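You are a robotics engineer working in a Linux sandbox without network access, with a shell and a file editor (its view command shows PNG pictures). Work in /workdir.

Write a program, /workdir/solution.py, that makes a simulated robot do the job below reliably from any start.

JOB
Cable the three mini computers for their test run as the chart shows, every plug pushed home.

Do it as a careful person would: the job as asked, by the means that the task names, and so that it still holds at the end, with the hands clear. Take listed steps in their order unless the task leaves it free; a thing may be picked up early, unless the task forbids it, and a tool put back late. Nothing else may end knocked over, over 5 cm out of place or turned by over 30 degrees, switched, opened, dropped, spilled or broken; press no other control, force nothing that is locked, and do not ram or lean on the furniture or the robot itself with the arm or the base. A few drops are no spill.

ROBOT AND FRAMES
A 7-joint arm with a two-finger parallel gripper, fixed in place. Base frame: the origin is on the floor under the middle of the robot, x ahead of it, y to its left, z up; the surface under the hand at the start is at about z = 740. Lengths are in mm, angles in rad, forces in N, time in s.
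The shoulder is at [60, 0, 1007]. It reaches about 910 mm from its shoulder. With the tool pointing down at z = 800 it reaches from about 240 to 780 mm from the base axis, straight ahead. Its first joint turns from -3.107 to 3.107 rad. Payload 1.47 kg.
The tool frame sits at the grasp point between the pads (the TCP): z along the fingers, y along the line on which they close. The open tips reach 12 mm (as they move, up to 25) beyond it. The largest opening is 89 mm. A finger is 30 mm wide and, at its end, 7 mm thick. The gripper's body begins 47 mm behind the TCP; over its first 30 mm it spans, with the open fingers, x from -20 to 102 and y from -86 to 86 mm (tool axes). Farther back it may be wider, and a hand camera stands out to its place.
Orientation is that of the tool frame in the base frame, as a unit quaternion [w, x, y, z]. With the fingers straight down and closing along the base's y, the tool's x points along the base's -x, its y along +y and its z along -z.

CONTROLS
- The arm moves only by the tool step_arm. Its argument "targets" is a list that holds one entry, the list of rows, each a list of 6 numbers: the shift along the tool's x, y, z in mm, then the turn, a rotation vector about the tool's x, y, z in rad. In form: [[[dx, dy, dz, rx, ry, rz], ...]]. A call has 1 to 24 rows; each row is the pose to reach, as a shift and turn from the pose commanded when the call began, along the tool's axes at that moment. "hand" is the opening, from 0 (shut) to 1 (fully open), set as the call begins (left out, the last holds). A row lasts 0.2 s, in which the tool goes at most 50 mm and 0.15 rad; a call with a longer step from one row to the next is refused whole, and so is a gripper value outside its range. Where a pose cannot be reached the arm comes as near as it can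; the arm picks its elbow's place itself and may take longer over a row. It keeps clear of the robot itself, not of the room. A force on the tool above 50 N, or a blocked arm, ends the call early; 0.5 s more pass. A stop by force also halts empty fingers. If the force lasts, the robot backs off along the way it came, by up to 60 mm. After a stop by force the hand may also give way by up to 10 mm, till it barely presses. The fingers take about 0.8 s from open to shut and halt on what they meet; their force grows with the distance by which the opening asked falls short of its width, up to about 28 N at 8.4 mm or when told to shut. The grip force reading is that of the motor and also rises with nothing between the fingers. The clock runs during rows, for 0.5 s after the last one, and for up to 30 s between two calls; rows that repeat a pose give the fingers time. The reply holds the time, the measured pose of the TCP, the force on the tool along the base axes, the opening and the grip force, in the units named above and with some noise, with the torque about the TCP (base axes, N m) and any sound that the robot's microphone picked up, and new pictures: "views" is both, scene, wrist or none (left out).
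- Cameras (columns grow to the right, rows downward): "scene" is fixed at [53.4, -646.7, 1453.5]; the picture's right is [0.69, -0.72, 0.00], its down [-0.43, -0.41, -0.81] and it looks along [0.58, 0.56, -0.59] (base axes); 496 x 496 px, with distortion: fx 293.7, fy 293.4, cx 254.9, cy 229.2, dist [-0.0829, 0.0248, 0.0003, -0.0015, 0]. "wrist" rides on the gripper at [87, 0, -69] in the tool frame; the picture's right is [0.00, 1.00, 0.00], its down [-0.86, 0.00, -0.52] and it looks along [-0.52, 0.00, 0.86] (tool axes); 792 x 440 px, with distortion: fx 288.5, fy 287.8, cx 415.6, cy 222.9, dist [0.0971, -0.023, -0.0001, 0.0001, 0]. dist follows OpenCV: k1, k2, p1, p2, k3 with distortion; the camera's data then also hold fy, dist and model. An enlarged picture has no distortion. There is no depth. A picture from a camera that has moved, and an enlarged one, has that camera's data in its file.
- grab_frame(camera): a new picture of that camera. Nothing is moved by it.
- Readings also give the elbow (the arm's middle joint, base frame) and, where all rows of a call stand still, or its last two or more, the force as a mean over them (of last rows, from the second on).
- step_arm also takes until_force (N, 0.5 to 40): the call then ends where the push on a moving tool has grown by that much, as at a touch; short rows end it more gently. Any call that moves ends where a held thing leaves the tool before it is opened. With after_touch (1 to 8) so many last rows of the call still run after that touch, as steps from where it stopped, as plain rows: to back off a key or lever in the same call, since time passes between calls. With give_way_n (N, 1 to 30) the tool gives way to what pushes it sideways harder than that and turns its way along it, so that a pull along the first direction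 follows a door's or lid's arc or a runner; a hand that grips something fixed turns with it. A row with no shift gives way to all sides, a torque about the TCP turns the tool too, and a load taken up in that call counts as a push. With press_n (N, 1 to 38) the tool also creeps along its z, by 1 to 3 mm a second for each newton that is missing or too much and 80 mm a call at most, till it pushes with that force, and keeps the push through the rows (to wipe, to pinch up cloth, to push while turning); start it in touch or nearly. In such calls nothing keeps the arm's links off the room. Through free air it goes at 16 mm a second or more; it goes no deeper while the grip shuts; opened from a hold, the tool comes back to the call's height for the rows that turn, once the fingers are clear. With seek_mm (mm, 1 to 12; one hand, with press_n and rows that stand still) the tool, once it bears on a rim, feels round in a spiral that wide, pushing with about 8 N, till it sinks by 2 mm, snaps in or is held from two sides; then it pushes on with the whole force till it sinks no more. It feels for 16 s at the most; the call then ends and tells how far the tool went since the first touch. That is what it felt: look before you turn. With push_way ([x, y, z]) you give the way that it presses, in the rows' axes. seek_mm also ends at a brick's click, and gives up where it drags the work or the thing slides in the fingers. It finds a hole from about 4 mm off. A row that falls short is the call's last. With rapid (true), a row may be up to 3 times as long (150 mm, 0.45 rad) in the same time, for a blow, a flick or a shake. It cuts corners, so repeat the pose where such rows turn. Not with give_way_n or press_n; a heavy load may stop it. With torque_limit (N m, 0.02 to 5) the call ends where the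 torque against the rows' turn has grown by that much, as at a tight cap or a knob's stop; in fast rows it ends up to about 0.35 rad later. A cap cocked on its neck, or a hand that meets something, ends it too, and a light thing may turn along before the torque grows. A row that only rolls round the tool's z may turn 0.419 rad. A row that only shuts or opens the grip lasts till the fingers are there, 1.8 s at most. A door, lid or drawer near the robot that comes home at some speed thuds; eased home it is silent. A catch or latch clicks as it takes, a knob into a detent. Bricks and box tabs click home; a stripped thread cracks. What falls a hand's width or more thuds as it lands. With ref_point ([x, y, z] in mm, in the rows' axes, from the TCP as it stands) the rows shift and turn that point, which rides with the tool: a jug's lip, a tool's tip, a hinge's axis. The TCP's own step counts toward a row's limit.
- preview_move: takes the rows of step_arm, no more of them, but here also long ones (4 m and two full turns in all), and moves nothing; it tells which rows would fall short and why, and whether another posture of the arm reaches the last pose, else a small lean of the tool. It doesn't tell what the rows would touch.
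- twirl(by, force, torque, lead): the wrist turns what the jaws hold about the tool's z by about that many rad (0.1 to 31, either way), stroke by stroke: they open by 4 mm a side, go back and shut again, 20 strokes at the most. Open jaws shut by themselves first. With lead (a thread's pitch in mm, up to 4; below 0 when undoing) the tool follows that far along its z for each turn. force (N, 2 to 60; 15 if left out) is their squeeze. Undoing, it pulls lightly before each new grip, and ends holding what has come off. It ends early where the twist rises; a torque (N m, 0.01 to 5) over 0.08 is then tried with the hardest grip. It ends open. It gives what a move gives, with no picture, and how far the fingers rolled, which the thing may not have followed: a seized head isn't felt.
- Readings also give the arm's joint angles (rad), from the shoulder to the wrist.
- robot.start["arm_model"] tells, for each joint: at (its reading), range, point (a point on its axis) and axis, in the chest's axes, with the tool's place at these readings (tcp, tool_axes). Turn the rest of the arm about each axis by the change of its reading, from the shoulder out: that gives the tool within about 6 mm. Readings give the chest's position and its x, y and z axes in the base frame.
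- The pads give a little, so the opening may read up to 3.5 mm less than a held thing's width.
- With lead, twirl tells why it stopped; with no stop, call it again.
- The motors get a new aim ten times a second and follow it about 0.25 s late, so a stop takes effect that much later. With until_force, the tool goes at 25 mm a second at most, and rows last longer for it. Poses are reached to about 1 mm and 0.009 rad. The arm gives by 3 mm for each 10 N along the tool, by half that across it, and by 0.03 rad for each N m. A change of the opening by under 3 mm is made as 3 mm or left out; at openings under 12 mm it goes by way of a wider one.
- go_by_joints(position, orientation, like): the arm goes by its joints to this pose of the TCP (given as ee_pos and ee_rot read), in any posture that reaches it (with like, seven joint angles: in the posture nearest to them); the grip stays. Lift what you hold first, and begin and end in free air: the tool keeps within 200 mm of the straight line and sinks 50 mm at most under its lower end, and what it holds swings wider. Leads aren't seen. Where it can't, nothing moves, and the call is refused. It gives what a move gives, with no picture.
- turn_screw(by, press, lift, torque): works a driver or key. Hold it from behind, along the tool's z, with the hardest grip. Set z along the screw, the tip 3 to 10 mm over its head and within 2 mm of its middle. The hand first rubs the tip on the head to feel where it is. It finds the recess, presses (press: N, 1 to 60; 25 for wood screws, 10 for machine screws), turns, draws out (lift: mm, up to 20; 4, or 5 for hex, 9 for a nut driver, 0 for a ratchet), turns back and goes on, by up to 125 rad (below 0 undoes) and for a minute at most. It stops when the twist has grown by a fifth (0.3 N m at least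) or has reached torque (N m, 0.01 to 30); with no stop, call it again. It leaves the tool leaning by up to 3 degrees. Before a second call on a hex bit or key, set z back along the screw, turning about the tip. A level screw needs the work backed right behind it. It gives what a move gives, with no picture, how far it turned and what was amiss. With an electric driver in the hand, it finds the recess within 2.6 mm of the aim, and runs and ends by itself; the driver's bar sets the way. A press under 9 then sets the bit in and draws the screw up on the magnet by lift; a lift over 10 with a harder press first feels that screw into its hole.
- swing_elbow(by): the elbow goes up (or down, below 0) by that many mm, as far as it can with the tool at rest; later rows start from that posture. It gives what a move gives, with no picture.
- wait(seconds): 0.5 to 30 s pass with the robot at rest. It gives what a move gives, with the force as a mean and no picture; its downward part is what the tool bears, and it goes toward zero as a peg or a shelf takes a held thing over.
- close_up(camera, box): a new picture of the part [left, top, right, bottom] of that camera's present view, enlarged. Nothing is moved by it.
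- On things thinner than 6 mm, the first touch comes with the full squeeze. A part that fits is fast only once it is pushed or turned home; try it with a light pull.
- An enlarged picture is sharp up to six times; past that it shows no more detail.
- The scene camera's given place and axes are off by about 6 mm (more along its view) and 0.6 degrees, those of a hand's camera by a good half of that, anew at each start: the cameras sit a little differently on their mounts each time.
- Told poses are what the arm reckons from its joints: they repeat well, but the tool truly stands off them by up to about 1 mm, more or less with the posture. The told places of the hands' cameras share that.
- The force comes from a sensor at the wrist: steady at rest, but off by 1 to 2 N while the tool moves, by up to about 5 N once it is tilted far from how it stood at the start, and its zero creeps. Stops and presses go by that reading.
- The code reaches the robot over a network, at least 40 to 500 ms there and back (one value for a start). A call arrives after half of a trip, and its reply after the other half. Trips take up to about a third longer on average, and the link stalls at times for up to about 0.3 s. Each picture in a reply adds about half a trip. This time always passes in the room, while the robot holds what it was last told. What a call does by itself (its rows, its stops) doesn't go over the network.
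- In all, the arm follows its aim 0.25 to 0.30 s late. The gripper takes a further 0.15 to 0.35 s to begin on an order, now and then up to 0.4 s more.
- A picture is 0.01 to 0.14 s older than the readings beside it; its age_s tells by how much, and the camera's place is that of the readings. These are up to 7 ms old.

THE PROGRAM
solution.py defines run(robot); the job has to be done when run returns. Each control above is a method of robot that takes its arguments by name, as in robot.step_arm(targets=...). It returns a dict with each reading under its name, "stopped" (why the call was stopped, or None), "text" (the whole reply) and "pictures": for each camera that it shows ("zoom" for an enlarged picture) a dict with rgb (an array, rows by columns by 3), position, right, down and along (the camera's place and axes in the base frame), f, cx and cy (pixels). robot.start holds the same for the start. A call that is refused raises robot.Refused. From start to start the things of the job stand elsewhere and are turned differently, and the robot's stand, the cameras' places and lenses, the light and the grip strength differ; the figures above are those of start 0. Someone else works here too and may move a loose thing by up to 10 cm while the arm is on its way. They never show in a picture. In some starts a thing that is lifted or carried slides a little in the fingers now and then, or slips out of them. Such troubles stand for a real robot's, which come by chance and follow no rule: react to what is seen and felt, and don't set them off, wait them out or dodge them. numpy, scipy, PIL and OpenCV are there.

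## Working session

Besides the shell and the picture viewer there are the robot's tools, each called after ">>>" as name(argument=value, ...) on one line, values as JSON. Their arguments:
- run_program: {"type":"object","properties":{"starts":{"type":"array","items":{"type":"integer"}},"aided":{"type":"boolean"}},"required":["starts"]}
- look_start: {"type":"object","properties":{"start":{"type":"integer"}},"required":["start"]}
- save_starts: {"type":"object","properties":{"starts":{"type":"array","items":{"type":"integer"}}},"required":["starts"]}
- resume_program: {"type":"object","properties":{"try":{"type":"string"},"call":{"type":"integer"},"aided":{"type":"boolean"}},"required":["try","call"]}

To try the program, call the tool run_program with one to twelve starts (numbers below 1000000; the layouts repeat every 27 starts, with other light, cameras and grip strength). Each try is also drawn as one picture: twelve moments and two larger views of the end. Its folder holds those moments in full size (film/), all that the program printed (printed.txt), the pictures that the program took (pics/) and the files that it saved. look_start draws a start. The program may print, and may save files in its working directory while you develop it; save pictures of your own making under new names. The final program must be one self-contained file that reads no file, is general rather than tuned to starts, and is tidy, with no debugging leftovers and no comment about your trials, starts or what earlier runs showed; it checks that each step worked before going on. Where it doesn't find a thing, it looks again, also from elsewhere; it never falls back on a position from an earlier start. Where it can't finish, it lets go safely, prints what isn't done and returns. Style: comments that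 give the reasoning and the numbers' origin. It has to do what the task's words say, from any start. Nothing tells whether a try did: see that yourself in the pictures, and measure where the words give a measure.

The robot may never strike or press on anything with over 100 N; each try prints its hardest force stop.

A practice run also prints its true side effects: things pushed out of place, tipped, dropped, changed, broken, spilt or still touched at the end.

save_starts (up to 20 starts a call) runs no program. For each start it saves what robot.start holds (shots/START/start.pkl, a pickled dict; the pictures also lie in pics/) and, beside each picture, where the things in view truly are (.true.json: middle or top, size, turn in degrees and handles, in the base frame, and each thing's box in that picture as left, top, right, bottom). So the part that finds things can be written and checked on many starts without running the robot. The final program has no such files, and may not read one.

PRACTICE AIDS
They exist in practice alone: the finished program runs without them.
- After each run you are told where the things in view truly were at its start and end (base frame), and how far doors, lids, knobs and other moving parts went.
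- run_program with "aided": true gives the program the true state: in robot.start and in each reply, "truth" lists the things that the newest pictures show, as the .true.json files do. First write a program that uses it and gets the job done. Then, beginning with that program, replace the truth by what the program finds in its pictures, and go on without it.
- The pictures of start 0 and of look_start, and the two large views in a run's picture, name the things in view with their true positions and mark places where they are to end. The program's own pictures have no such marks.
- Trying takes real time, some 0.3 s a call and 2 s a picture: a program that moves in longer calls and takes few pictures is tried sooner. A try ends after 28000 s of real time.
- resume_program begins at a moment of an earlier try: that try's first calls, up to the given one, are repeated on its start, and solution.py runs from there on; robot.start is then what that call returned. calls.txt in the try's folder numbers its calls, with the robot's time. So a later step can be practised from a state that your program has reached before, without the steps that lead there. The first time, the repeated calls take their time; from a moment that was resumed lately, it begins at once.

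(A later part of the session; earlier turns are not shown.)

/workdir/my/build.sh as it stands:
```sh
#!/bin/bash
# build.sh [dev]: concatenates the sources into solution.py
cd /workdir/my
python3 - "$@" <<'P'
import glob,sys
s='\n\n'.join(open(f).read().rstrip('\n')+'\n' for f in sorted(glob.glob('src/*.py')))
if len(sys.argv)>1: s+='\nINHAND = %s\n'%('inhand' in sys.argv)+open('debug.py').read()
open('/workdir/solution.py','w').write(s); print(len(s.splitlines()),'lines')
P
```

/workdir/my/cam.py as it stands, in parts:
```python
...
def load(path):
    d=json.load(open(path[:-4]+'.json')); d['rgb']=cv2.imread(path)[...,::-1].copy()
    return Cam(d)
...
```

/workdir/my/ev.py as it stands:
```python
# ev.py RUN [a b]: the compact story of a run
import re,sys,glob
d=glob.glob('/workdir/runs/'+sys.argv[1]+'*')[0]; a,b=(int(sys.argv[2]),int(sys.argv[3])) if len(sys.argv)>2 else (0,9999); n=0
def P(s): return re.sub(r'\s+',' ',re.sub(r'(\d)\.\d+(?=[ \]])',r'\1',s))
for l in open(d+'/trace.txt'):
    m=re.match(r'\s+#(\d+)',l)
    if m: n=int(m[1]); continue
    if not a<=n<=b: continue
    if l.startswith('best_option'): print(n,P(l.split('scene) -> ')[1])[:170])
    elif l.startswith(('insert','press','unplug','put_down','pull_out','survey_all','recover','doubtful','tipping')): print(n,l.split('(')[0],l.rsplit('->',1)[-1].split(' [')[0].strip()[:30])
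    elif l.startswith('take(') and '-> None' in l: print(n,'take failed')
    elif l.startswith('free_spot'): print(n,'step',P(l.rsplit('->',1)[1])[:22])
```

```bash
cd /workdir/my; cp -r src src_v8; ./build.sh dev; python3 -c "import ast;ast.parse(open('/workdir/solution.py').read())"
```

```text
1659 lines
```

>>> run_program(starts=[59,60,61,62,63,64,67,85])

```text
start 59: the program ran to its end; ended at 1066 s after 500 calls; force stops 0; side effects: none; picture: runs/023_start59/film.png
truly, at the start (base frame, mm): yellow video lead middle [346.0, 316.0, 743.0]; yellow video plug middle [472.0, 289.0, 746.0], turned -111.0 degrees; yellow video plug middle [457.0, 250.0, 746.0], turned -111.0 degrees; red network lead middle [380.0, 119.0, 744.0]; red network plug middle [481.0, 190.0, 746.0], turned -66.0 degrees; red network plug middle [495.0, 151.0, 747.0], turned -62.0 degrees; green network lead middle [438.0, 81.0, 744.0]; green network plug middle [559.0, 70.0, 746.0], turned -106.0 degrees; green network plug middle [548.0, 29.0, 746.0], turned -105.0 degrees; blue network lead middle [364.0, -18.0, 743.0]; blue network plug middle [477.0, 27.0, 746.0], turned -78.0 degrees; blue network plug middle [485.0, -14.0, 746.0], turned -78.0 degrees; black power lead middle [408.0, -116.0, 743.0]; black power plug middle [523.0, -85.0, 746.0], turned -85.0 degrees; black power plug middle [527.0, -127.0, 746.0], turned -85.0 degrees; black power lead middle [436.0, -198.0, 743.0]
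truly, at the end (base frame, mm): yellow video lead middle [539.0, 141.0, 780.0]; yellow video plug middle [615.0, 325.0, 788.0], turned -88.0 degrees; yellow video plug middle [615.0, -41.0, 787.0], turned -92.0 degrees; red network lead middle [514.0, 182.0, 766.0]; red network plug middle [617.0, 248.0, 788.0], turned -90.0 degrees; red network plug middle [617.0, 121.0, 788.0], turned -91.0 degrees; green network lead middle [514.0, 108.0, 767.0]; green network plug middle [617.0, 212.0, 788.0], turned -89.0 degrees; green network plug middle [617.0, -5.0, 788.0], turned -91.0 degrees; blue network lead middle [535.0, 22.0, 775.0]; blue network plug middle [617.0, 176.0, 788.0], turned -89.0 degrees; blue network plug middle [617.0, -132.0, 788.0], turned -91.0 degrees; black power lead middle [533.0, -111.0, 775.0]; black power plug middle [615.0, -264.0, 788.0], turned -91.0 degrees; black power lead middle [506.0, -279.0, 765.0]; black power plug middle [615.0, -205.0, 788.0], turned -89.0 degrees
calls 500 clock 1066.5 pull_out@416 doubt:HUB A,RED 12V@452 press_again@471 press_again@489 END snaps=14@489 black:A6,B5,C5

start 60: the program ran to its end; ended at 1009 s after 440 calls; force stops 0; side effects: none; picture: runs/023_start60/film.png
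truly, at the start (base frame, mm): yellow video lead middle [433.0, 404.0, 743.0]; yellow video plug middle [562.0, 398.0, 746.0], turned -102.0 degrees; yellow video plug middle [553.0, 357.0, 746.0], turned -102.0 degrees; red network lead middle [360.0, 262.0, 743.0]; red network plug middle [481.0, 263.0, 746.0], turned -100.0 degrees; red network plug middle [474.0, 221.0, 746.0], turned -100.0 degrees; green network lead middle [430.0, 145.0, 743.0]; green network plug middle [551.0, 151.0, 746.0], turned -97.0 degrees; green network plug middle [546.0, 110.0, 746.0], turned -97.0 degrees; blue network lead middle [382.0, 26.0, 743.0]; blue network plug middle [495.0, 70.0, 746.0], turned -79.0 degrees; blue network plug middle [503.0, 29.0, 746.0], turned -79.0 degrees; black power lead middle [384.0, -70.0, 743.0]; black power plug middle [510.0, -49.0, 746.0], turned -84.0 degrees; black power plug middle [493.0, -95.0, 746.0], turned -87.0 degrees; black power lead middle [364.0, -128.0, 744.0]
truly, at the end (base frame, mm): yellow video lead middle [540.0, 191.0, 780.0]; yellow video plug middle [615.0, 375.0, 788.0], turned -89.0 degrees; yellow video plug middle [615.0, 8.0, 788.0], turned -91.0 degrees; red network lead middle [504.0, 235.0, 764.0]; red network plug middle [617.0, 298.0, 788.0], turned -90.0 degrees; red network plug middle [617.0, 171.0, 788.0], turned -91.0 degrees; green network lead middle [514.0, 154.0, 766.0]; green network plug middle [617.0, 262.0, 788.0], turned -89.0 degrees; green network plug middle [617.0, 44.0, 788.0], turned -91.0 degrees; blue network lead middle [536.0, 72.0, 774.0]; blue network plug middle [617.0, 226.0, 788.0], turned -89.0 degrees; blue network plug middle [617.0, -82.0, 788.0], turned -91.0 degrees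; black power lead middle [535.0, -56.0, 778.0]; black power plug middle [615.0, 99.0, 788.0], turned -89.0 degrees; black power plug middle [615.0, -213.0, 788.0], turned -91.0 degrees; black power lead middle [514.0, -138.0, 770.0]
calls 440 clock 1008.6 END snaps=14@429 black:A6,B5,C4

start 61: the program ran to its end; ended at 1203 s after 472 calls; force stops 0; side effects: none; picture: runs/023_start61/film.png
truly, at the start (base frame, mm): yellow video lead middle [356.0, 236.0, 743.0]; yellow video plug middle [474.0, 288.0, 746.0], turned -75.0 degrees; yellow video plug middle [484.0, 247.0, 746.0], turned -75.0 degrees; red network lead middle [454.0, 167.0, 743.0]; red network plug middle [561.0, 223.0, 746.0], turned -72.0 degrees; red network plug middle [574.0, 183.0, 746.0], turned -72.0 degrees; green network lead middle [462.0, 48.0, 743.0]; green network plug middle [569.0, 102.0, 746.0], turned -71.0 degrees; green network plug middle [583.0, 62.0, 746.0], turned -72.0 degrees; blue network lead middle [423.0, -30.0, 743.0]; blue network plug middle [538.0, 11.0, 746.0], turned -78.0 degrees; blue network plug middle [543.0, -30.0, 746.0], turned -83.0 degrees; black power lead middle [347.0, -100.0, 743.0]; black power plug middle [466.0, -93.0, 746.0], turned -97.0 degrees; black power plug middle [461.0, -135.0, 746.0], turned -97.0 degrees; black power lead middle [459.0, -190.0, 743.0]
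truly, at the end (base frame, mm): yellow video lead middle [540.0, 141.0, 779.0]; yellow video plug middle [615.0, 325.0, 788.0], turned -89.0 degrees; yellow video plug middle [615.0, -42.0, 788.0], turned -91.0 degrees; red network lead middle [505.0, 178.0, 764.0]; red network plug middle [617.0, 248.0, 788.0], turned -91.0 degrees; red network plug middle [617.0, 121.0, 788.0], turned -90.0 degrees; green network lead middle [514.0, 104.0, 766.0]; green network plug middle [617.0, 212.0, 788.0], turned -89.0 degrees; green network plug middle [617.0, -6.0, 788.0], turned -91.0 degrees; blue network lead middle [536.0, 22.0, 776.0]; blue network plug middle [617.0, 176.0, 788.0], turned -89.0 degrees; blue network plug middle [617.0, -132.0, 788.0], turned -91.0 degrees; black power lead middle [535.0, -106.0, 778.0]; black power plug middle [615.0, 49.0, 788.0], turned -89.0 degrees; black power plug middle [615.0, -263.0, 788.0], turned -91.0 degrees; black power lead middle [514.0, -188.0, 770.0]
calls 472 clock 1202.6 pull_out@420 END snaps=14@461 black:A5,B5,C5

start 62: the program ran to its end; ended at 1832 s after 772 calls; force stops 0; side effects: none; picture: runs/023_start62/film.png
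truly, at the start (base frame, mm): yellow video lead middle [496.0, 338.0, 744.0]; yellow video plug middle [615.0, 389.0, 746.0], turned -75.0 degrees; yellow video plug middle [622.0, 351.0, 746.0], turned -79.0 degrees; red network lead middle [492.0, 269.0, 744.0]; red network plug middle [609.0, 255.0, 746.0], turned -107.0 degrees; red network plug middle [603.0, 216.0, 746.0], turned -106.0 degrees; green network lead middle [498.0, 57.0, 743.0]; green network plug middle [598.0, 126.0, 746.0], turned -65.0 degrees; green network plug middle [615.0, 88.0, 746.0], turned -65.0 degrees; blue network lead middle [479.0, -34.0, 743.0]; blue network plug middle [592.0, 11.0, 746.0], turned -78.0 degrees; blue network plug middle [600.0, -30.0, 746.0], turned -78.0 degrees; black power lead middle [510.0, -172.0, 743.0]; black power plug middle [602.0, -96.0, 746.0], turned -60.0 degrees; black power plug middle [623.0, -132.0, 746.0], turned -60.0 degrees; black power lead middle [496.0, -254.0, 743.0]
truly, at the end (base frame, mm): yellow video lead middle [592.0, 188.0, 780.0]; yellow video plug middle [665.0, 375.0, 788.0], turned -89.0 degrees; yellow video plug middle [665.0, 8.0, 788.0], turned -90.0 degrees; red network lead middle [554.0, 234.0, 763.0]; red network plug middle [667.0, 298.0, 788.0], turned -89.0 degrees; red network plug middle [667.0, 171.0, 788.0], turned -90.0 degrees; green network lead middle [563.0, 153.0, 766.0]; green network plug middle [667.0, 262.0, 788.0], turned -89.0 degrees; green network plug middle [667.0, 44.0, 788.0], turned -91.0 degrees; blue network lead middle [585.0, 72.0, 774.0]; blue network plug middle [667.0, 226.0, 788.0], turned -89.0 degrees; blue network plug middle [667.0, -82.0, 788.0], turned -91.0 degrees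; black power lead middle [586.0, -59.0, 776.0]; black power plug middle [665.0, 99.0, 788.0], turned -88.0 degrees; black power plug middle [665.0, -214.0, 788.0], turned -90.0 degrees; black power lead middle [567.0, -140.0, 765.0]
calls 772 clock 1831.7 pull_out@239 pull_out@258 press_again@318 pull_out@475 pick-fail@482 take-fail@497 pick-fail@497 pull_out@518 survey_all@533 pull_out@560 take-fail@576 flip@576 pick-fail@576 pull_out@595 pull_out@616 survey_all@631 take-fail@651 flip@651 pick-fail@651 pull_out@677 flip@695 doubt:HUB A,HUB B@724 press_again@744 press_again@764 END snaps=14@764 black:A5,B7,A70

start 63: the program ran to its end; ended at 1147 s after 492 calls; force stops 0; side effects: none; picture: runs/023_start63/film.png
truly, at the start (base frame, mm): yellow video lead middle [401.0, 214.0, 743.0]; yellow video plug middle [524.0, 251.0, 746.0], turned -82.0 degrees; yellow video plug middle [530.0, 210.0, 746.0], turned -82.0 degrees; red network lead middle [447.0, 59.0, 744.0]; red network plug middle [562.0, 98.0, 746.0], turned -81.0 degrees; red network plug middle [568.0, 57.0, 746.0], turned -81.0 degrees; green network lead middle [375.0, 34.0, 743.0]; green network plug middle [495.0, 16.0, 747.0], turned -108.0 degrees; green network plug middle [482.0, -24.0, 746.0], turned -108.0 degrees; blue network lead middle [388.0, -124.0, 743.0]; blue network plug middle [508.0, -102.0, 746.0], turned -90.0 degrees; blue network plug middle [508.0, -144.0, 746.0], turned -90.0 degrees; black power lead middle [355.0, -228.0, 743.0]; black power plug middle [472.0, -204.0, 746.0], turned -88.0 degrees; black power plug middle [473.0, -246.0, 746.0], turned -88.0 degrees; black power lead middle [476.0, -302.0, 743.0]
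truly, at the end (base frame, mm): yellow video lead middle [540.0, 41.0, 780.0]; yellow video plug middle [615.0, 225.0, 788.0], turned -89.0 degrees; yellow video plug middle [615.0, -141.0, 788.0], turned -91.0 degrees; red network lead middle [504.0, 84.0, 765.0]; red network plug middle [617.0, 148.0, 788.0], turned -90.0 degrees; red network plug middle [617.0, 21.0, 788.0], turned -91.0 degrees; green network lead middle [514.0, 3.0, 765.0]; green network plug middle [617.0, 112.0, 788.0], turned -89.0 degrees; green network plug middle [617.0, -106.0, 788.0], turned -90.0 degrees; blue network lead middle [535.0, -78.0, 776.0]; blue network plug middle [617.0, 76.0, 788.0], turned -89.0 degrees; blue network plug middle [617.0, -232.0, 788.0], turned -91.0 degrees; black power lead middle [536.0, -207.0, 779.0]; black power plug middle [615.0, -364.0, 788.0], turned -90.0 degrees; black power lead middle [514.0, -288.0, 768.0]; black power plug middle [615.0, -178.0, 788.0], turned -89.0 degrees
calls 492 clock 1147.0 take-fail@419 pick-fail@419 pull_out@438 flip@456 END snaps=14@484 black:A5,B5,C5

start 64: the program ran to its end; ended at 1228 s after 548 calls; force stops 0; side effects: none; picture: runs/023_start64/film.png
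truly, at the start (base frame, mm): yellow video lead middle [346.0, 251.0, 743.0]; yellow video plug middle [443.0, 337.0, 746.0], turned -57.0 degrees; yellow video plug middle [465.0, 301.0, 746.0], turned -57.0 degrees; red network lead middle [404.0, 155.0, 745.0]; red network plug middle [505.0, 221.0, 746.0], turned -65.0 degrees; red network plug middle [518.0, 190.0, 747.0], turned -64.0 degrees; green network lead middle [388.0, 117.0, 744.0]; green network plug middle [500.0, 71.0, 746.0], turned -121.0 degrees; green network plug middle [478.0, 36.0, 747.0], turned -121.0 degrees; blue network lead middle [385.0, -61.0, 743.0]; blue network plug middle [498.0, -14.0, 746.0], turned -75.0 degrees; blue network plug middle [505.0, -58.0, 746.0], turned -80.0 degrees; black power lead middle [408.0, -126.0, 743.0]; black power plug middle [526.0, -114.0, 746.0], turned -94.0 degrees; black power plug middle [526.0, -153.0, 746.0], turned -96.0 degrees; black power lead middle [273.0, -150.0, 743.0]
truly, at the end (base frame, mm): yellow video lead middle [490.0, 141.0, 785.0]; yellow video plug middle [565.0, 325.0, 788.0], turned -89.0 degrees; yellow video plug middle [565.0, -41.0, 788.0], turned -91.0 degrees; red network lead middle [476.0, 158.0, 775.0]; red network plug middle [567.0, 248.0, 788.0], turned -89.0 degrees; red network plug middle [567.0, 121.0, 788.0], turned -91.0 degrees; green network lead middle [474.0, 111.0, 769.0]; green network plug middle [567.0, 212.0, 788.0], turned -89.0 degrees; green network plug middle [567.0, -5.0, 788.0], turned -91.0 degrees; blue network lead middle [486.0, 26.0, 778.0]; blue network plug middle [567.0, 176.0, 788.0], turned -89.0 degrees; blue network plug middle [567.0, -133.0, 788.0], turned -91.0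 degrees; black power lead middle [486.0, -106.0, 775.0]; black power plug middle [565.0, 49.0, 788.0], turned -89.0 degrees; black power plug middle [565.0, -263.0, 788.0], turned -92.0 degrees; black power lead middle [466.0, -186.0, 764.0]
calls 547 clock 1228.0 pull_out@243 pull_out@391 pull_out@469 pull_out@485 doubt:HUB C@522 press_again@539 END snaps=14@539 black:A6,B6,A55

start 67: the program ran to its end; ended at 1219 s after 529 calls; force stops 0; side effects: none; picture: runs/023_start67/film.png
truly, at the start (base frame, mm): yellow video lead middle [330.0, 327.0, 743.0]; yellow video plug middle [459.0, 337.0, 746.0], turned -95.0 degrees; yellow video plug middle [455.0, 295.0, 746.0], turned -95.0 degrees; red network lead middle [290.0, 107.0, 743.0]; red network plug middle [385.0, 181.0, 746.0], turned -62.0 degrees; red network plug middle [405.0, 144.0, 746.0], turned -62.0 degrees; green network lead middle [415.0, 130.0, 744.0]; green network plug middle [528.0, 164.0, 746.0], turned -80.0 degrees; green network plug middle [536.0, 123.0, 746.0], turned -80.0 degrees; blue network lead middle [315.0, -57.0, 743.0]; blue network plug middle [431.0, -22.0, 746.0], turned -83.0 degrees; blue network plug middle [436.0, -64.0, 746.0], turned -83.0 degrees; black power lead middle [404.0, -102.0, 743.0]; black power plug middle [525.0, -112.0, 746.0], turned -126.0 degrees; black power plug middle [500.0, -146.0, 746.0], turned -126.0 degrees; black power lead middle [349.0, -221.0, 743.0]
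truly, at the end (base frame, mm): yellow video lead middle [491.0, 141.0, 778.0]; yellow video plug middle [565.0, 325.0, 788.0], turned -89.0 degrees; yellow video plug middle [565.0, -41.0, 788.0], turned -91.0 degrees; red network lead middle [455.0, 186.0, 765.0]; red network plug middle [567.0, 248.0, 788.0], turned -90.0 degrees; red network plug middle [567.0, 121.0, 788.0], turned -90.0 degrees; green network lead middle [463.0, 105.0, 763.0]; green network plug middle [567.0, 212.0, 788.0], turned -89.0 degrees; blue network lead middle [485.0, 22.0, 778.0]; blue network plug middle [567.0, 176.0, 788.0], turned -89.0 degrees; blue network plug middle [567.0, -132.0, 788.0], turned -91.0 degrees; black power lead middle [486.0, -108.0, 776.0]; black power plug middle [565.0, 49.0, 788.0], turned -89.0 degrees; black power plug middle [565.0, -263.0, 788.0], turned -92.0 degrees; black power lead middle [465.0, -186.0, 768.0]; black power plug middle [565.0, -78.0, 788.0], turned -90.0 degrees
calls 529 clock 1218.6 pull_out@151 flip@253 pull_out@458 insert-fail@473 put_down@476 END snaps=14@521 black:A6,B5,C568

start 85: the program ran to its end; ended at 2343 s after 941 calls; force stops 0; side effects: none; picture: runs/023_start85/film.png
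truly, at the start (base frame, mm): yellow video lead middle [402.0, 275.0, 743.0]; yellow video plug middle [522.0, 321.0, 746.0], turned -78.0 degrees; yellow video plug middle [531.0, 280.0, 746.0], turned -78.0 degrees; red network lead middle [320.0, 95.0, 743.0]; red network plug middle [418.0, 165.0, 746.0], turned -64.0 degrees; red network plug middle [436.0, 128.0, 746.0], turned -64.0 degrees; green network lead middle [407.0, -5.0, 748.0]; green network plug middle [503.0, 68.0, 747.0], turned -62.0 degrees; green network plug middle [523.0, 30.0, 746.0], turned -62.0 degrees; blue network lead middle [404.0, -37.0, 746.0]; blue network plug middle [525.0, -26.0, 747.0], turned -94.0 degrees; blue network plug middle [519.0, -54.0, 747.0], turned -87.0 degrees; black power lead middle [394.0, -61.0, 746.0]; black power plug middle [503.0, -110.0, 746.0], turned -124.0 degrees; black power plug middle [478.0, -145.0, 746.0], turned -125.0 degrees; black power lead middle [462.0, -282.0, 743.0]
truly, at the end (base frame, mm): yellow video lead middle [548.0, 144.0, 779.0]; yellow video plug middle [615.0, -41.0, 788.0], turned -92.0 degrees; red network lead middle [508.0, 179.0, 762.0]; red network plug middle [617.0, 249.0, 788.0], turned -91.0 degrees; red network plug middle [617.0, 121.0, 788.0], turned -90.0 degrees; green network lead middle [578.0, 51.0, 775.0]; green network plug middle [616.0, 211.0, 788.0], turned -88.0 degrees; blue network lead middle [561.0, -52.0, 770.0]; blue network plug middle [610.0, -111.0, 747.0], turned -164.0 degrees; blue network plug middle [617.0, -133.0, 788.0], turned -90.0 degrees; black power lead middle [569.0, -83.0, 775.0]; black power plug middle [615.0, -263.0, 788.0], turned -93.0 degrees; black power lead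 middle [507.0, -259.0, 761.0]; black power plug middle [615.0, -205.0, 788.0], turned -90.0 degrees; black power plug middle [615.0, -336.0, 788.0], turned -91.0 degrees; black power lead middle [527.0, -212.0, 768.0]
Not done: NETWORK 3 to BLUE NET
calls 941 clock 2343.3 pull_out@79 flip@255 pull_out@367 pull_out@383 pull_out@514 survey_all@529 take-fail@608 pull_out@608 take-fail@639 pull_out@639 take-fail@670 pull_out@670 survey_all@685 pull_out@697 take-fail@727 pull_out@727 take-fail@746 pull_out@746 survey_all@770 pull_out@779 take-fail@800 pull_out@800 take-fail@822 pull_out@822 survey_all@846 pull_out@855 pull_out@861 pull_out@867 pull_out@873 survey_all@888 pull_out@897 pull_out@903 pull_out@909 pull_out@915 survey_all@930 END snaps=13@930 black:A9156,C7,C6
```

```bash
cd /workdir/my; python3 ev.py 023_start85 0 620 | head -120; ls ../runs/023_start85/top_* | tr '\n' ' ' | sed 's#../runs/023_start85/top_##g'; cat tops.py
```

```text
38 (1.26, <red [416 163 746] y25 p0 r-0 s0 >, NETWORK 1, -1, <grasp c0 b6 (5, 5) t0 e[0. 0.]>) [0.1s] 
57 insert True
69 (5.07, <red [514 106 746] y-55 p-0 r0 s0 >, RED NET, -1, <grasp c4 b21 (5, 5) t0 e[24. 0.]>) [0.1s] 
69 step  [30 51 0. ] [0.0s] 
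79 pull_out True
85 (0.60, <red [546 158 746] y-51 p0 r0 s0 >, RED NET, -1, <grasp c0 b6 (5, 5) t0 e[0. 0.]>) [0.0s] 
104 insert True
113 (2.70, <green [521 28 746] y28 p0 r-0 s0 >, GREEN NET, 1, <grasp c0 b6 (5, 5) t0 e[0. 0.]>) [0.1s] 
135 insert True
144 (2.78, <green [606 84 747] y21 p-4 r-1 s0 >, NETWORK 2, -1, <grasp c2 b10 (5, 5) t0 e[-8. 8.]>) [0.0s] 
166 insert True
178 (9.81, <blue [574 -39 749] y-47 p-13 r-4 s0 >, NETWORK 3, -1, <grasp c8 b21 (2.5, 2.5) t0 shallow e[-35. 35.]>) [0.1s] 
187 (0.65, <black [ 577 -256. 745] y24 p0 r0 s0 >, HUB C, 1, <grasp c0 b6 (5, 5) t0 e[0. 0.]>) [0.1s] 
204 insert True
213 (0.50, <black [ 562 -217 745] y33 p0 r0 s0 >, BLUE 12V, 1, <grasp c0 b6 (5, 5) t0 e[0. 0.]>) [0.0s] 
231 insert True
240 (12.20, <blue [574 -40. 749] y-48 p-11 r-4 s0 >, NETWORK 3, -1, <grasp c11 b21 (2.5, 2.5) t0 shallow e[-35. 35.]>) [0.1s] 
246 (3.33, <black [469 -81 745] y-84 p0 r-0 s0 >, HUB A, 0, <grasp c0 b6 (5, 5) t0 FLIP e[0. 0.]>) [0.1s] 
263 insert True
290 (1.16, <black [473 -88 745] y-119 p0 r-0 s0 >, RED 12V, -1, <grasp c0 b6 (5, 5) t0 e[0. 0.]>) [0.0s] 
313 insert True
325 (0.90, <black [ 575 -368 745] y16 p0 r0 s0 >, HUB B, 1, <grasp c0 b6 (5, 5) t0 e[0. 0.]>) [0.1s] 
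342 insert True
351 (24.57, <black [ 607 -317 745] y-13 p-0 r0 s0 >, GREEN 12V, 1, <grasp c23 b6 (6, 2) t0 e[-35. 35.]>) [0.2s] 
351 step  [-66 -81 0. ] [0.0s] 
367 pull_out True
373 (23.09, <black [ 609 -291. 745] y4 p0 r0 s0 >, GREEN 12V, 1, <grasp c22 b6 (5, 5) t0 e[-50. 0.]>) [0.1s] 
373 step  [-79. 12 0. ] [0.0s] 
383 pull_out True
389 (2.47, <black [ 535. -214 745] y55 p0 r0 s0 >, GREEN 12V, 1, <grasp c1 b6 (5, 5) t0 e[ -0. -36.]>) [0.1s] 
409 insert True
430 (7.56, <blue [ 587 -123 746] y-39 p0 r-0 s0 >, BLUE NET, -1, <grasp c7 b21 (2, 6) t0 e[ -0. -24.]>) [0.6s] 
439 (0.87, <yellow [522 319 745] y11 p0 r0 s0 >, MONITOR VIDEO, -1, <grasp c0 b6 (5, 5) t0 e[0. 0.]>) [0.1s] 
456 insert True
465 (3.16, <yellow [568 250 745] y-23 p0 r-0 s0 >, GREEN VIDEO, -1, <grasp c1 b6 (5, 5) t0 e[-25. 25.]>) [0.1s] 
486 insert True
498 (6.34, <blue [ 566 -140 746] y-57 p0 r-0 s0 >, BLUE NET, -1, <grasp c6 b6 (5, 5) t0 e[-35. 35.]>) [1.0s] 
498 step  [-98 35 0. ] [0.0s] 
514 pull_out True
529 survey_all scene
547 (1.16, <blue [ 422 -103. 747] y-103 p1 r-9 s0 >, BLUE NET, -1, <grasp c0 b6 (5, 5) t0 e[0. 0.]>) [0.3s] 
574 insert True
598 (32.02, <blue [ 590. -102 749] y-64 p-1 r-13 s0 >, NETWORK 3, -1, <grasp c30 b10 (2, 6) t0 shallow e[-25. 25.]>) [0.6s] 
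598 step  [-104 5 0. ] [0.0s] 
608 take failed
608 pull_out True
029.png 038.png 069.png 085.png 113.png 144.png 178.png 187.png 213.png 240.png 246.png 275.png 284.png 290.png 325.png 351.png 373.png 389.png 418.png 424.png 430.png 439.png 465.png 498.png 529.png 535.png 541.png 547.png 586.png 592.png 598.png 617.png 623.png 629.png 648.png 654.png 660.png 685.png 691.png 697.png 703.png 709.png 715.png 736.png 755.png 770.png 779.png 785.png 809.png 831.png 846.png 855.png 861.png 867.png 873.png 888.png 897.png 903.png 909.png 915.png 930.png # tops.py RUN n n n ... : top views side by side (3 per row)
import cv2,numpy as np,sys,glob
d=glob.glob('/workdir/runs/'+sys.argv[1]+'*')[0]
ims=[cv2.imread(f'{d}/top_{int(n):03d}.png') for n in sys.argv[2:]]
ims=[cv2.resize(i,(600,int(600*i.shape[0]/i.shape[1])),interpolation=cv2.INTER_AREA) for i in ims]
h=max(i.shape[0] for i in ims); ims=[np.pad(i,((0,h-i.shape[0]),(0,0),(0,0))) for i in ims]
while len(ims)%3: ims.append(ims[0]*0)
cv2.imwrite('w.png',np.vstack([np.hstack(ims[k:k+3]) for k in range(0,len(ims),3)]))
```

```bash
cd /workdir/my; python3 tops.py 023_start85 113 144 178 240 246 290 325 430 498
```

```text
(no output)
```

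View /workdir/my/w.png

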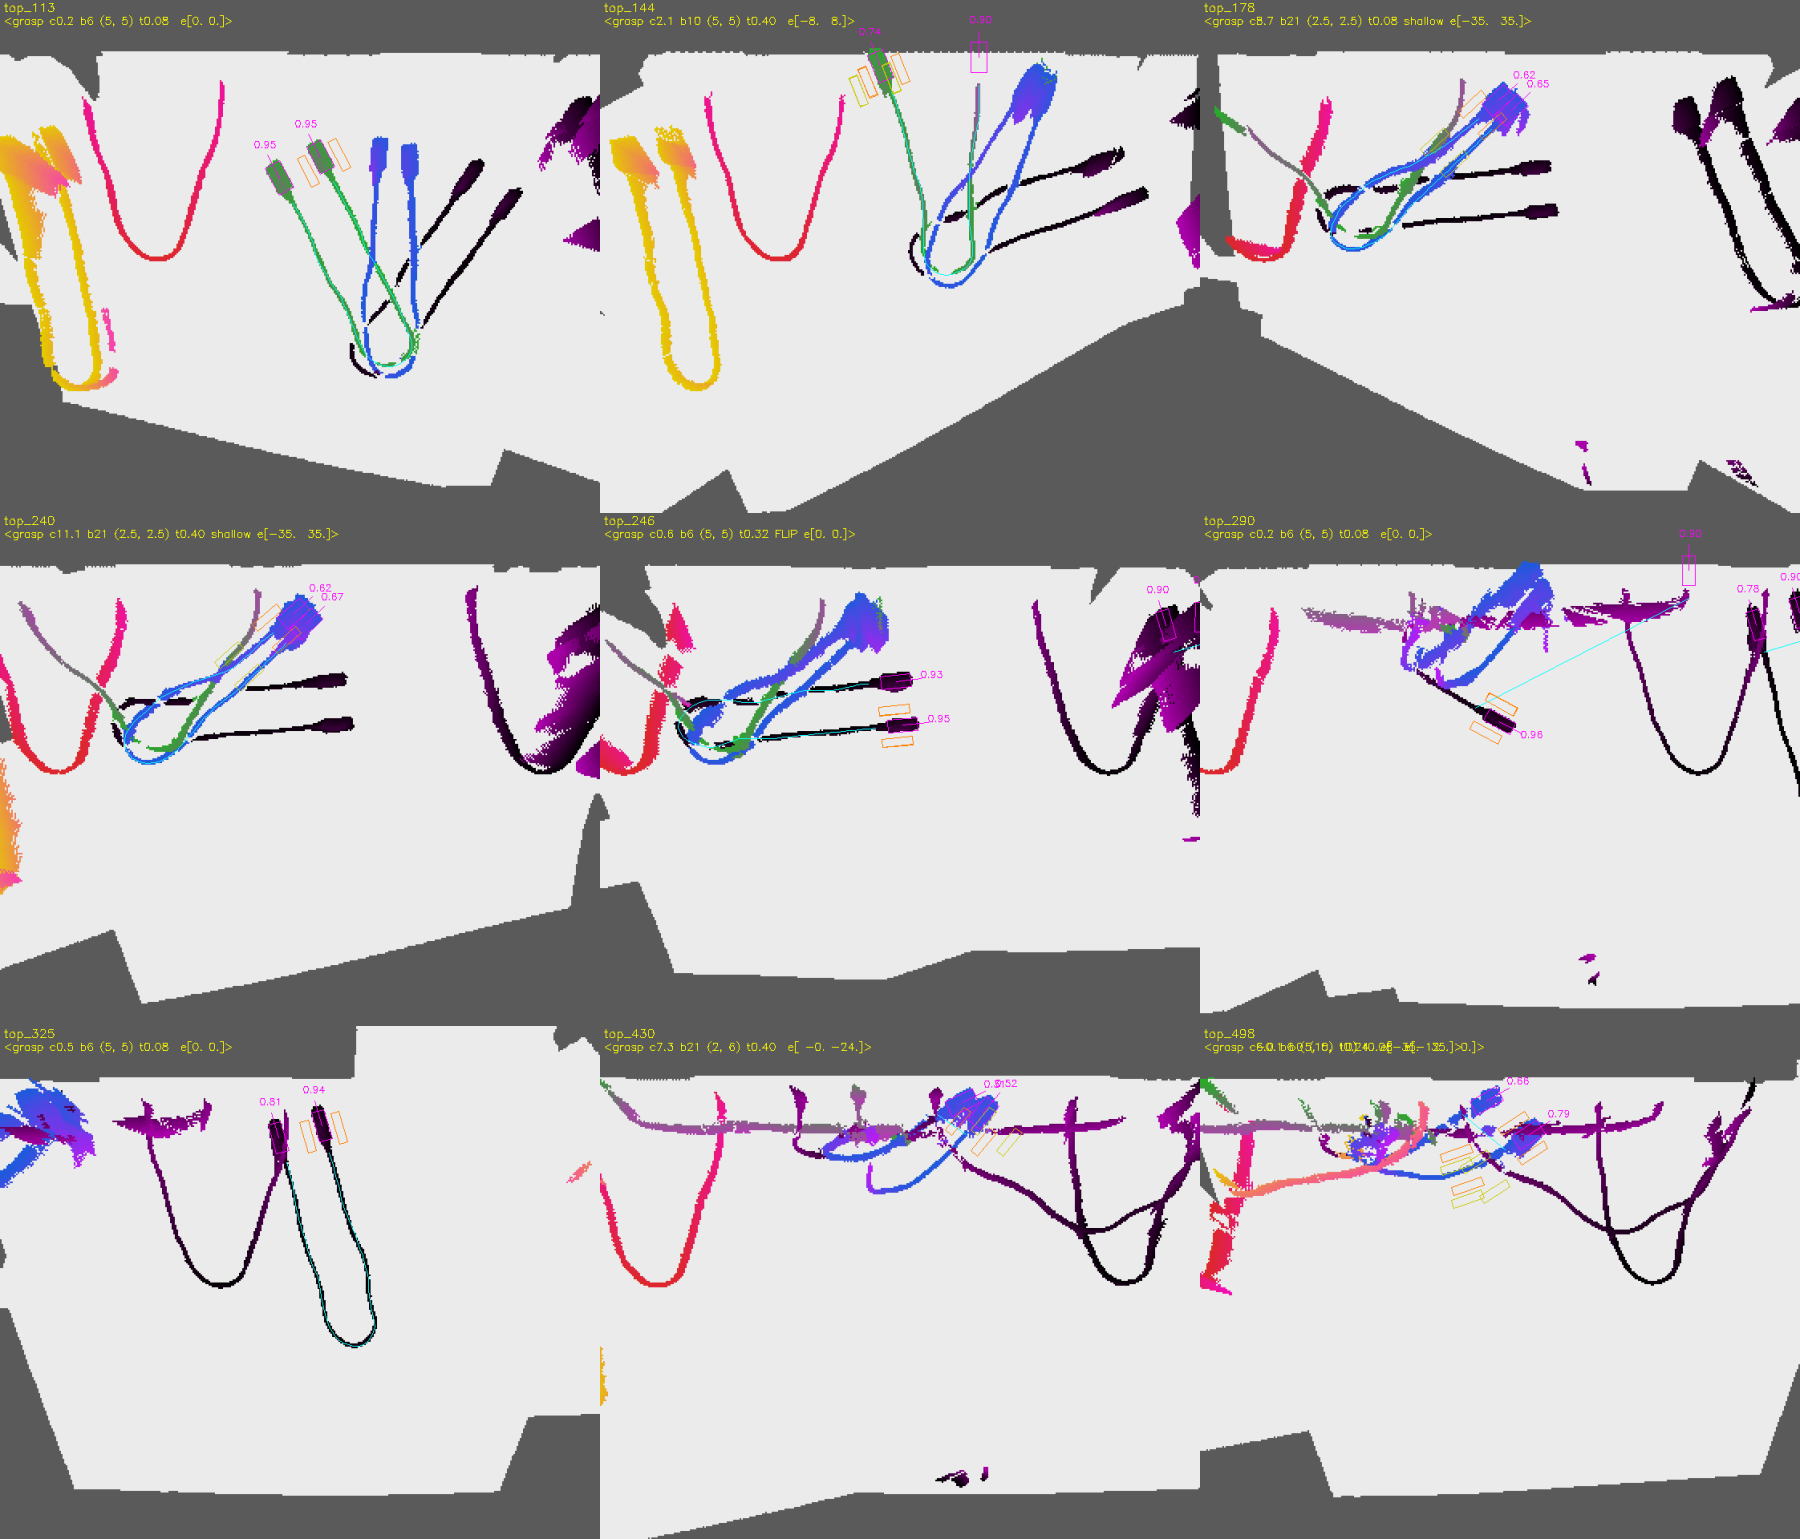

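```bash
cd /workdir/my; ls ../runs/023_start85/pics | sed -n 1,60p | tr '\n' ' '; python3 - <<'P'
import cv2,glob,numpy as np
fs=sorted(glob.glob('/workdir/runs/023_start85/pics/*wrist.png'))
sel=[f for f in fs if 106<=int(f.split('/')[-1][:3])<=114]
print(sel)
ims=[cv2.imread(f) for f in sel[:6]]
cv2.imwrite('w.png',np.vstack([np.hstack(ims[k:k+2]) for k in range(0,6,2)]))
P
```

```text
000_scene.json 000_scene.png 000_wrist.json 000_wrist.png 004_wrist.json 004_wrist.png 006_wrist.json 006_wrist.png 007_wrist.json 007_wrist.png 009_wrist.json 009_wrist.png 010_wrist.json 010_wrist.png 011_wrist.json 011_wrist.png 013_wrist.json 013_wrist.png 014_wrist.json 014_wrist.png 016_wrist.json 016_wrist.png 017_wrist.json 017_wrist.png 018_wrist.json 018_wrist.png 020_wrist.json 020_wrist.png 025_wrist.json 025_wrist.png 026_wrist.json 026_wrist.png 027_wrist.json 027_wrist.png 029_wrist.json 029_wrist.png 030_wrist.json 030_wrist.png 032_wrist.json 032_wrist.png 033_wrist.json 033_wrist.png 035_wrist.json 035_wrist.png 036_wrist.json 036_wrist.png 037_wrist.json 037_wrist.png 039_wrist.json 039_wrist.png 045_wrist.json 045_wrist.png 046_wrist.json 046_wrist.png 047_wrist.json 047_wrist.png 049_wrist.json 049_wrist.png 050_wrist.json 050_wrist.png ['/workdir/runs/023_start85/pics/106_wrist.png', '/workdir/runs/023_start85/pics/107_wrist.png', '/workdir/runs/023_start85/pics/108_wrist.png', '/workdir/runs/023_start85/pics/110_wrist.png', '/workdir/runs/023_start85/pics/111_wrist.png']Traceback (most recent call last):
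  File "<stdin>", line 6, in <module>
    return _nx.concatenate(arrs, 0, dtype=dtype, casting=casting)
           ~~~~~~~~~~~~~~~^^^^^^^^^^^^^^^^^^^^^^^^^^^^^^^^^^^^^^^
ValueError: all the input array dimensions except for the concatenation axis must match exactly, but along dimension 1, the array at index 0 has size 1584 and the array at index 2 has size 792
```

View /workdir/my/w.png

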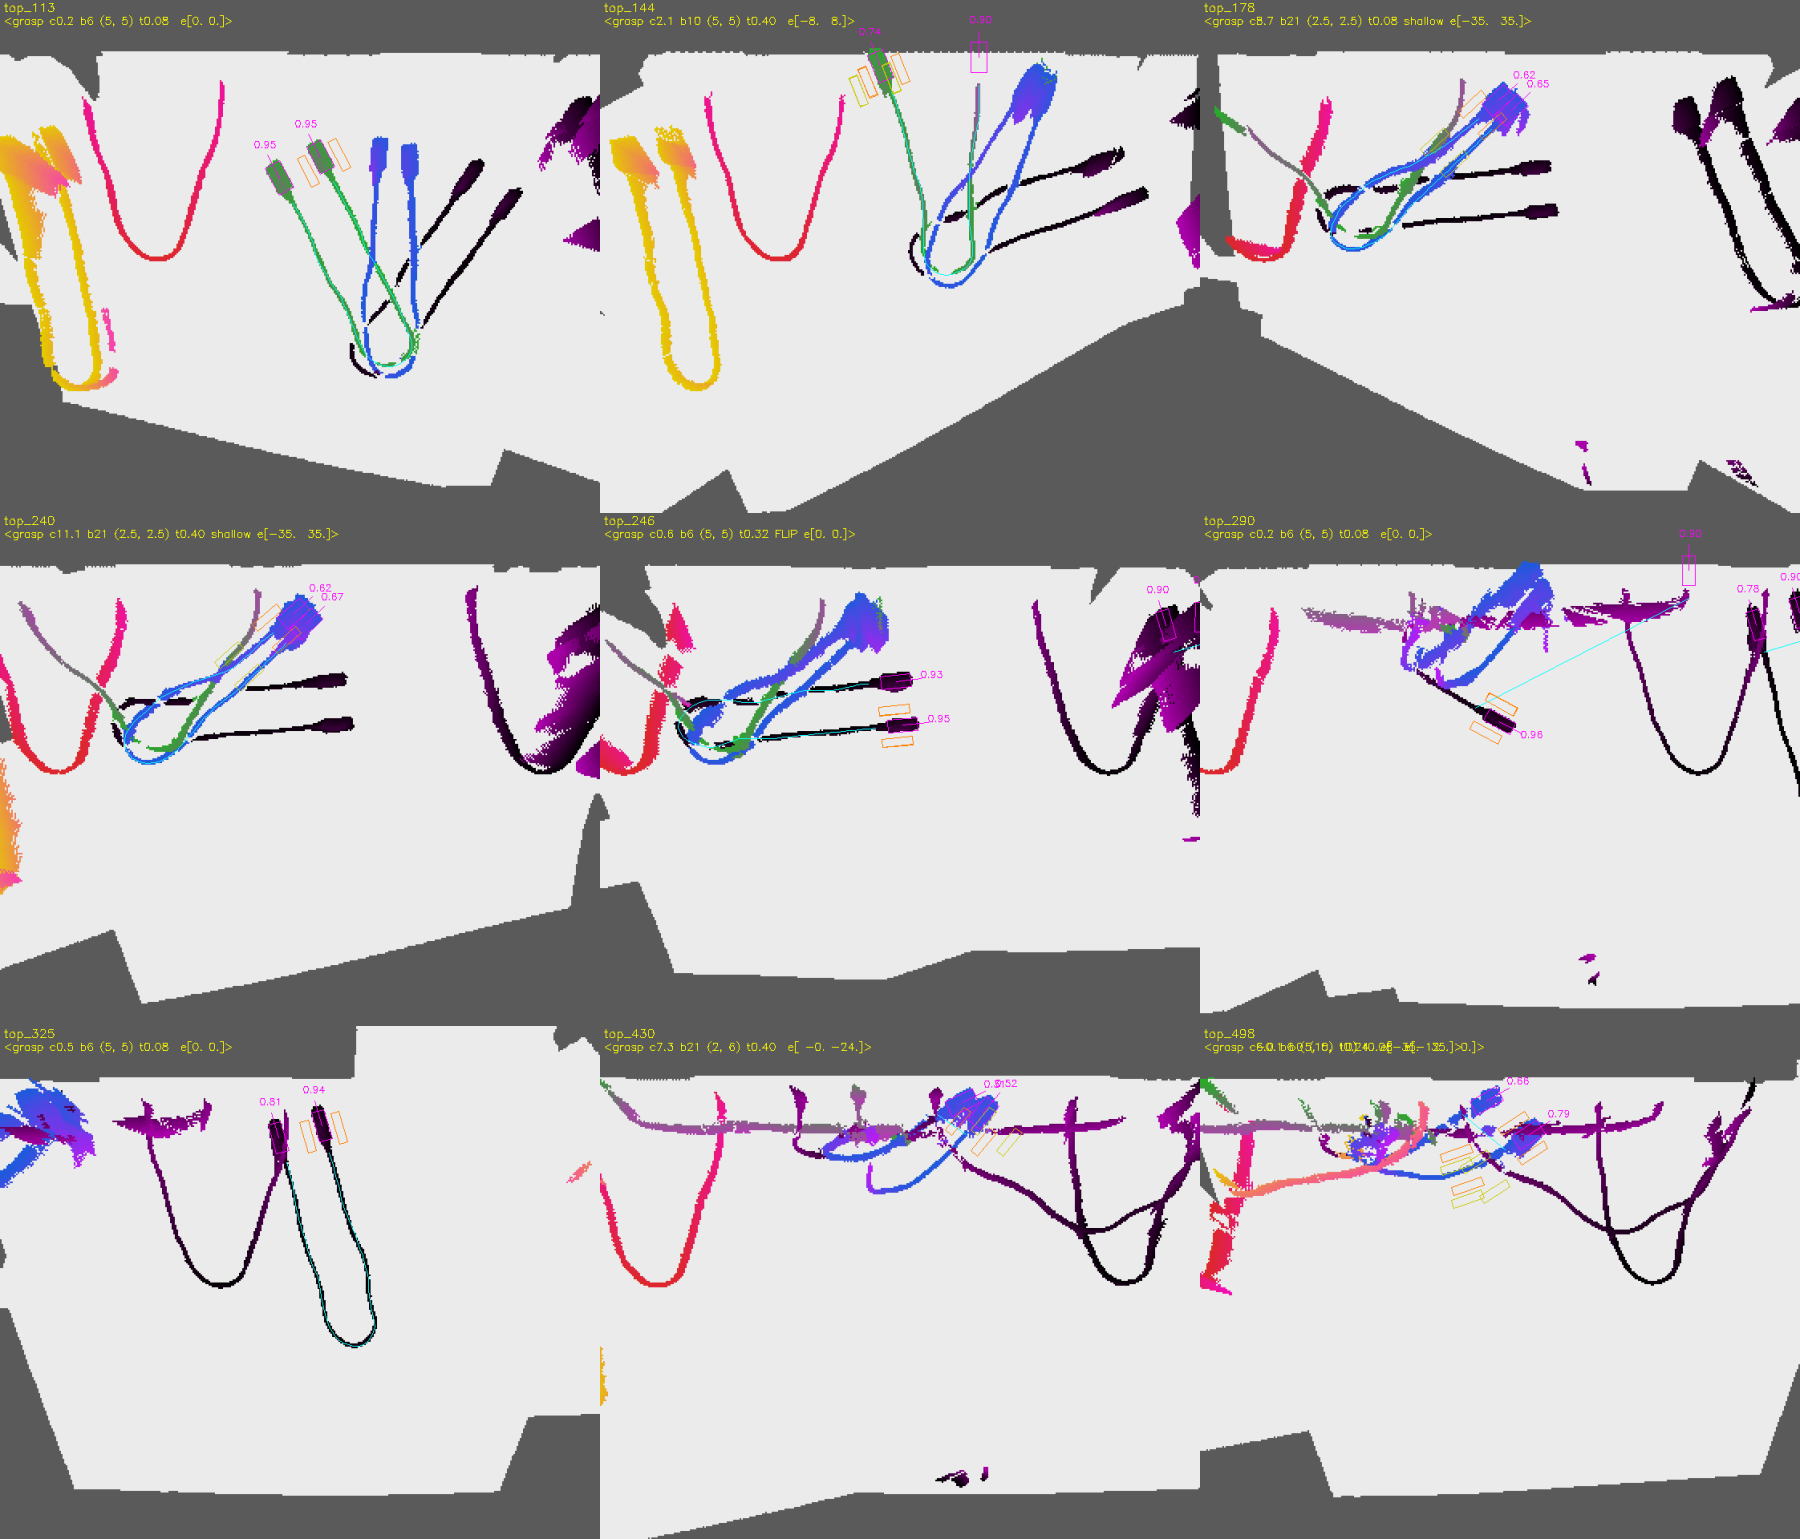

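```bash
cd /workdir/my; python3 - <<'P'
import cv2,glob,numpy as np
fs=sorted(glob.glob('/workdir/runs/023_start85/pics/*wrist.png'))
sel=[f for f in fs if 106<=int(f.split('/')[-1][:3])<=112]
out=[]
for f in sel[:4]:
    im=cv2.imread(f); hsv=cv2.cvtColor(im,cv2.COLOR_BGR2HSV)
    m=(abs(hsv[...,0].astype(int)-110)<10)&(hsv[...,1]>130)
    ys,xs=np.nonzero(m[100:]); cx,cy=int(np.median(xs)),int(np.percentile(ys,65))+100
    x0=np.clip(cx-110,0,792-220); y0=np.clip(cy-90,0,440-180)
    out.append(cv2.resize(im[y0:y0+180,x0:x0+220],None,fx=3,fy=3,interpolation=cv2.INTER_CUBIC))
cv2.imwrite('w.png',np.vstack([np.hstack(out[:2]),np.hstack(out[2:4])]))
P
```

```text
(no output)
```

View /workdir/my/w.png

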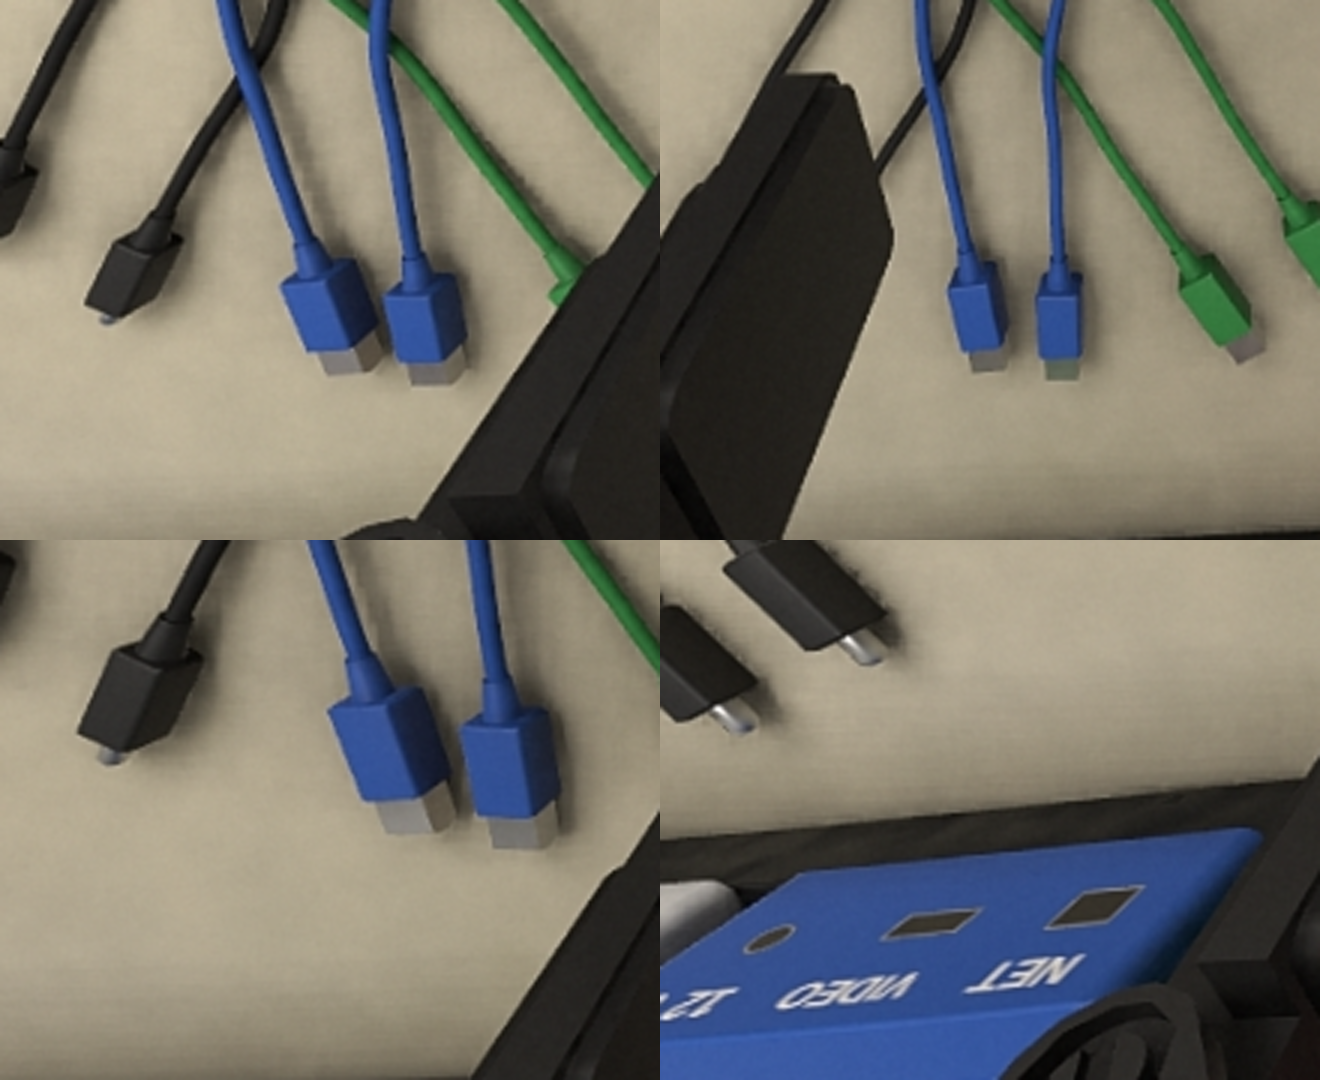

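```bash
cd /workdir/my; python3 - <<'P'
import cv2,glob,numpy as np,json
fs=sorted(glob.glob('/workdir/runs/023_start85/pics/*wrist.png'))
sel=[f for f in fs if 106<=int(f.split('/')[-1][:3])<=114]
out=[]
for f in sel:
    im=cv2.imread(f); c=json.load(open(f[:-3]+'json'))
    d=np.array([345,-30,745.])-c['position']; z=d@c['along']
    u=c['cx']+c['f']*(d@c['right'])/z; v=c['cy']+c['f']*(d@c['down'])/z
    print(f[-13:],round(u),round(v),round(z))
    if 30<v<410:
        x0=int(np.clip(u-80,0,792-160)); y0=int(np.clip(v-60,0,440-140))
        out.append(cv2.resize(im[y0:y0+140,x0:x0+160],None,fx=4,fy=4,interpolation=cv2.INTER_CUBIC))
cv2.imwrite('w.png',np.hstack(out[:3]))
P
```

```text
106_wrist.png 152 168 261
107_wrist.png 336 201 270
108_wrist.png 160 47 197
110_wrist.png 247 -66 178
111_wrist.png 31 235 207
```

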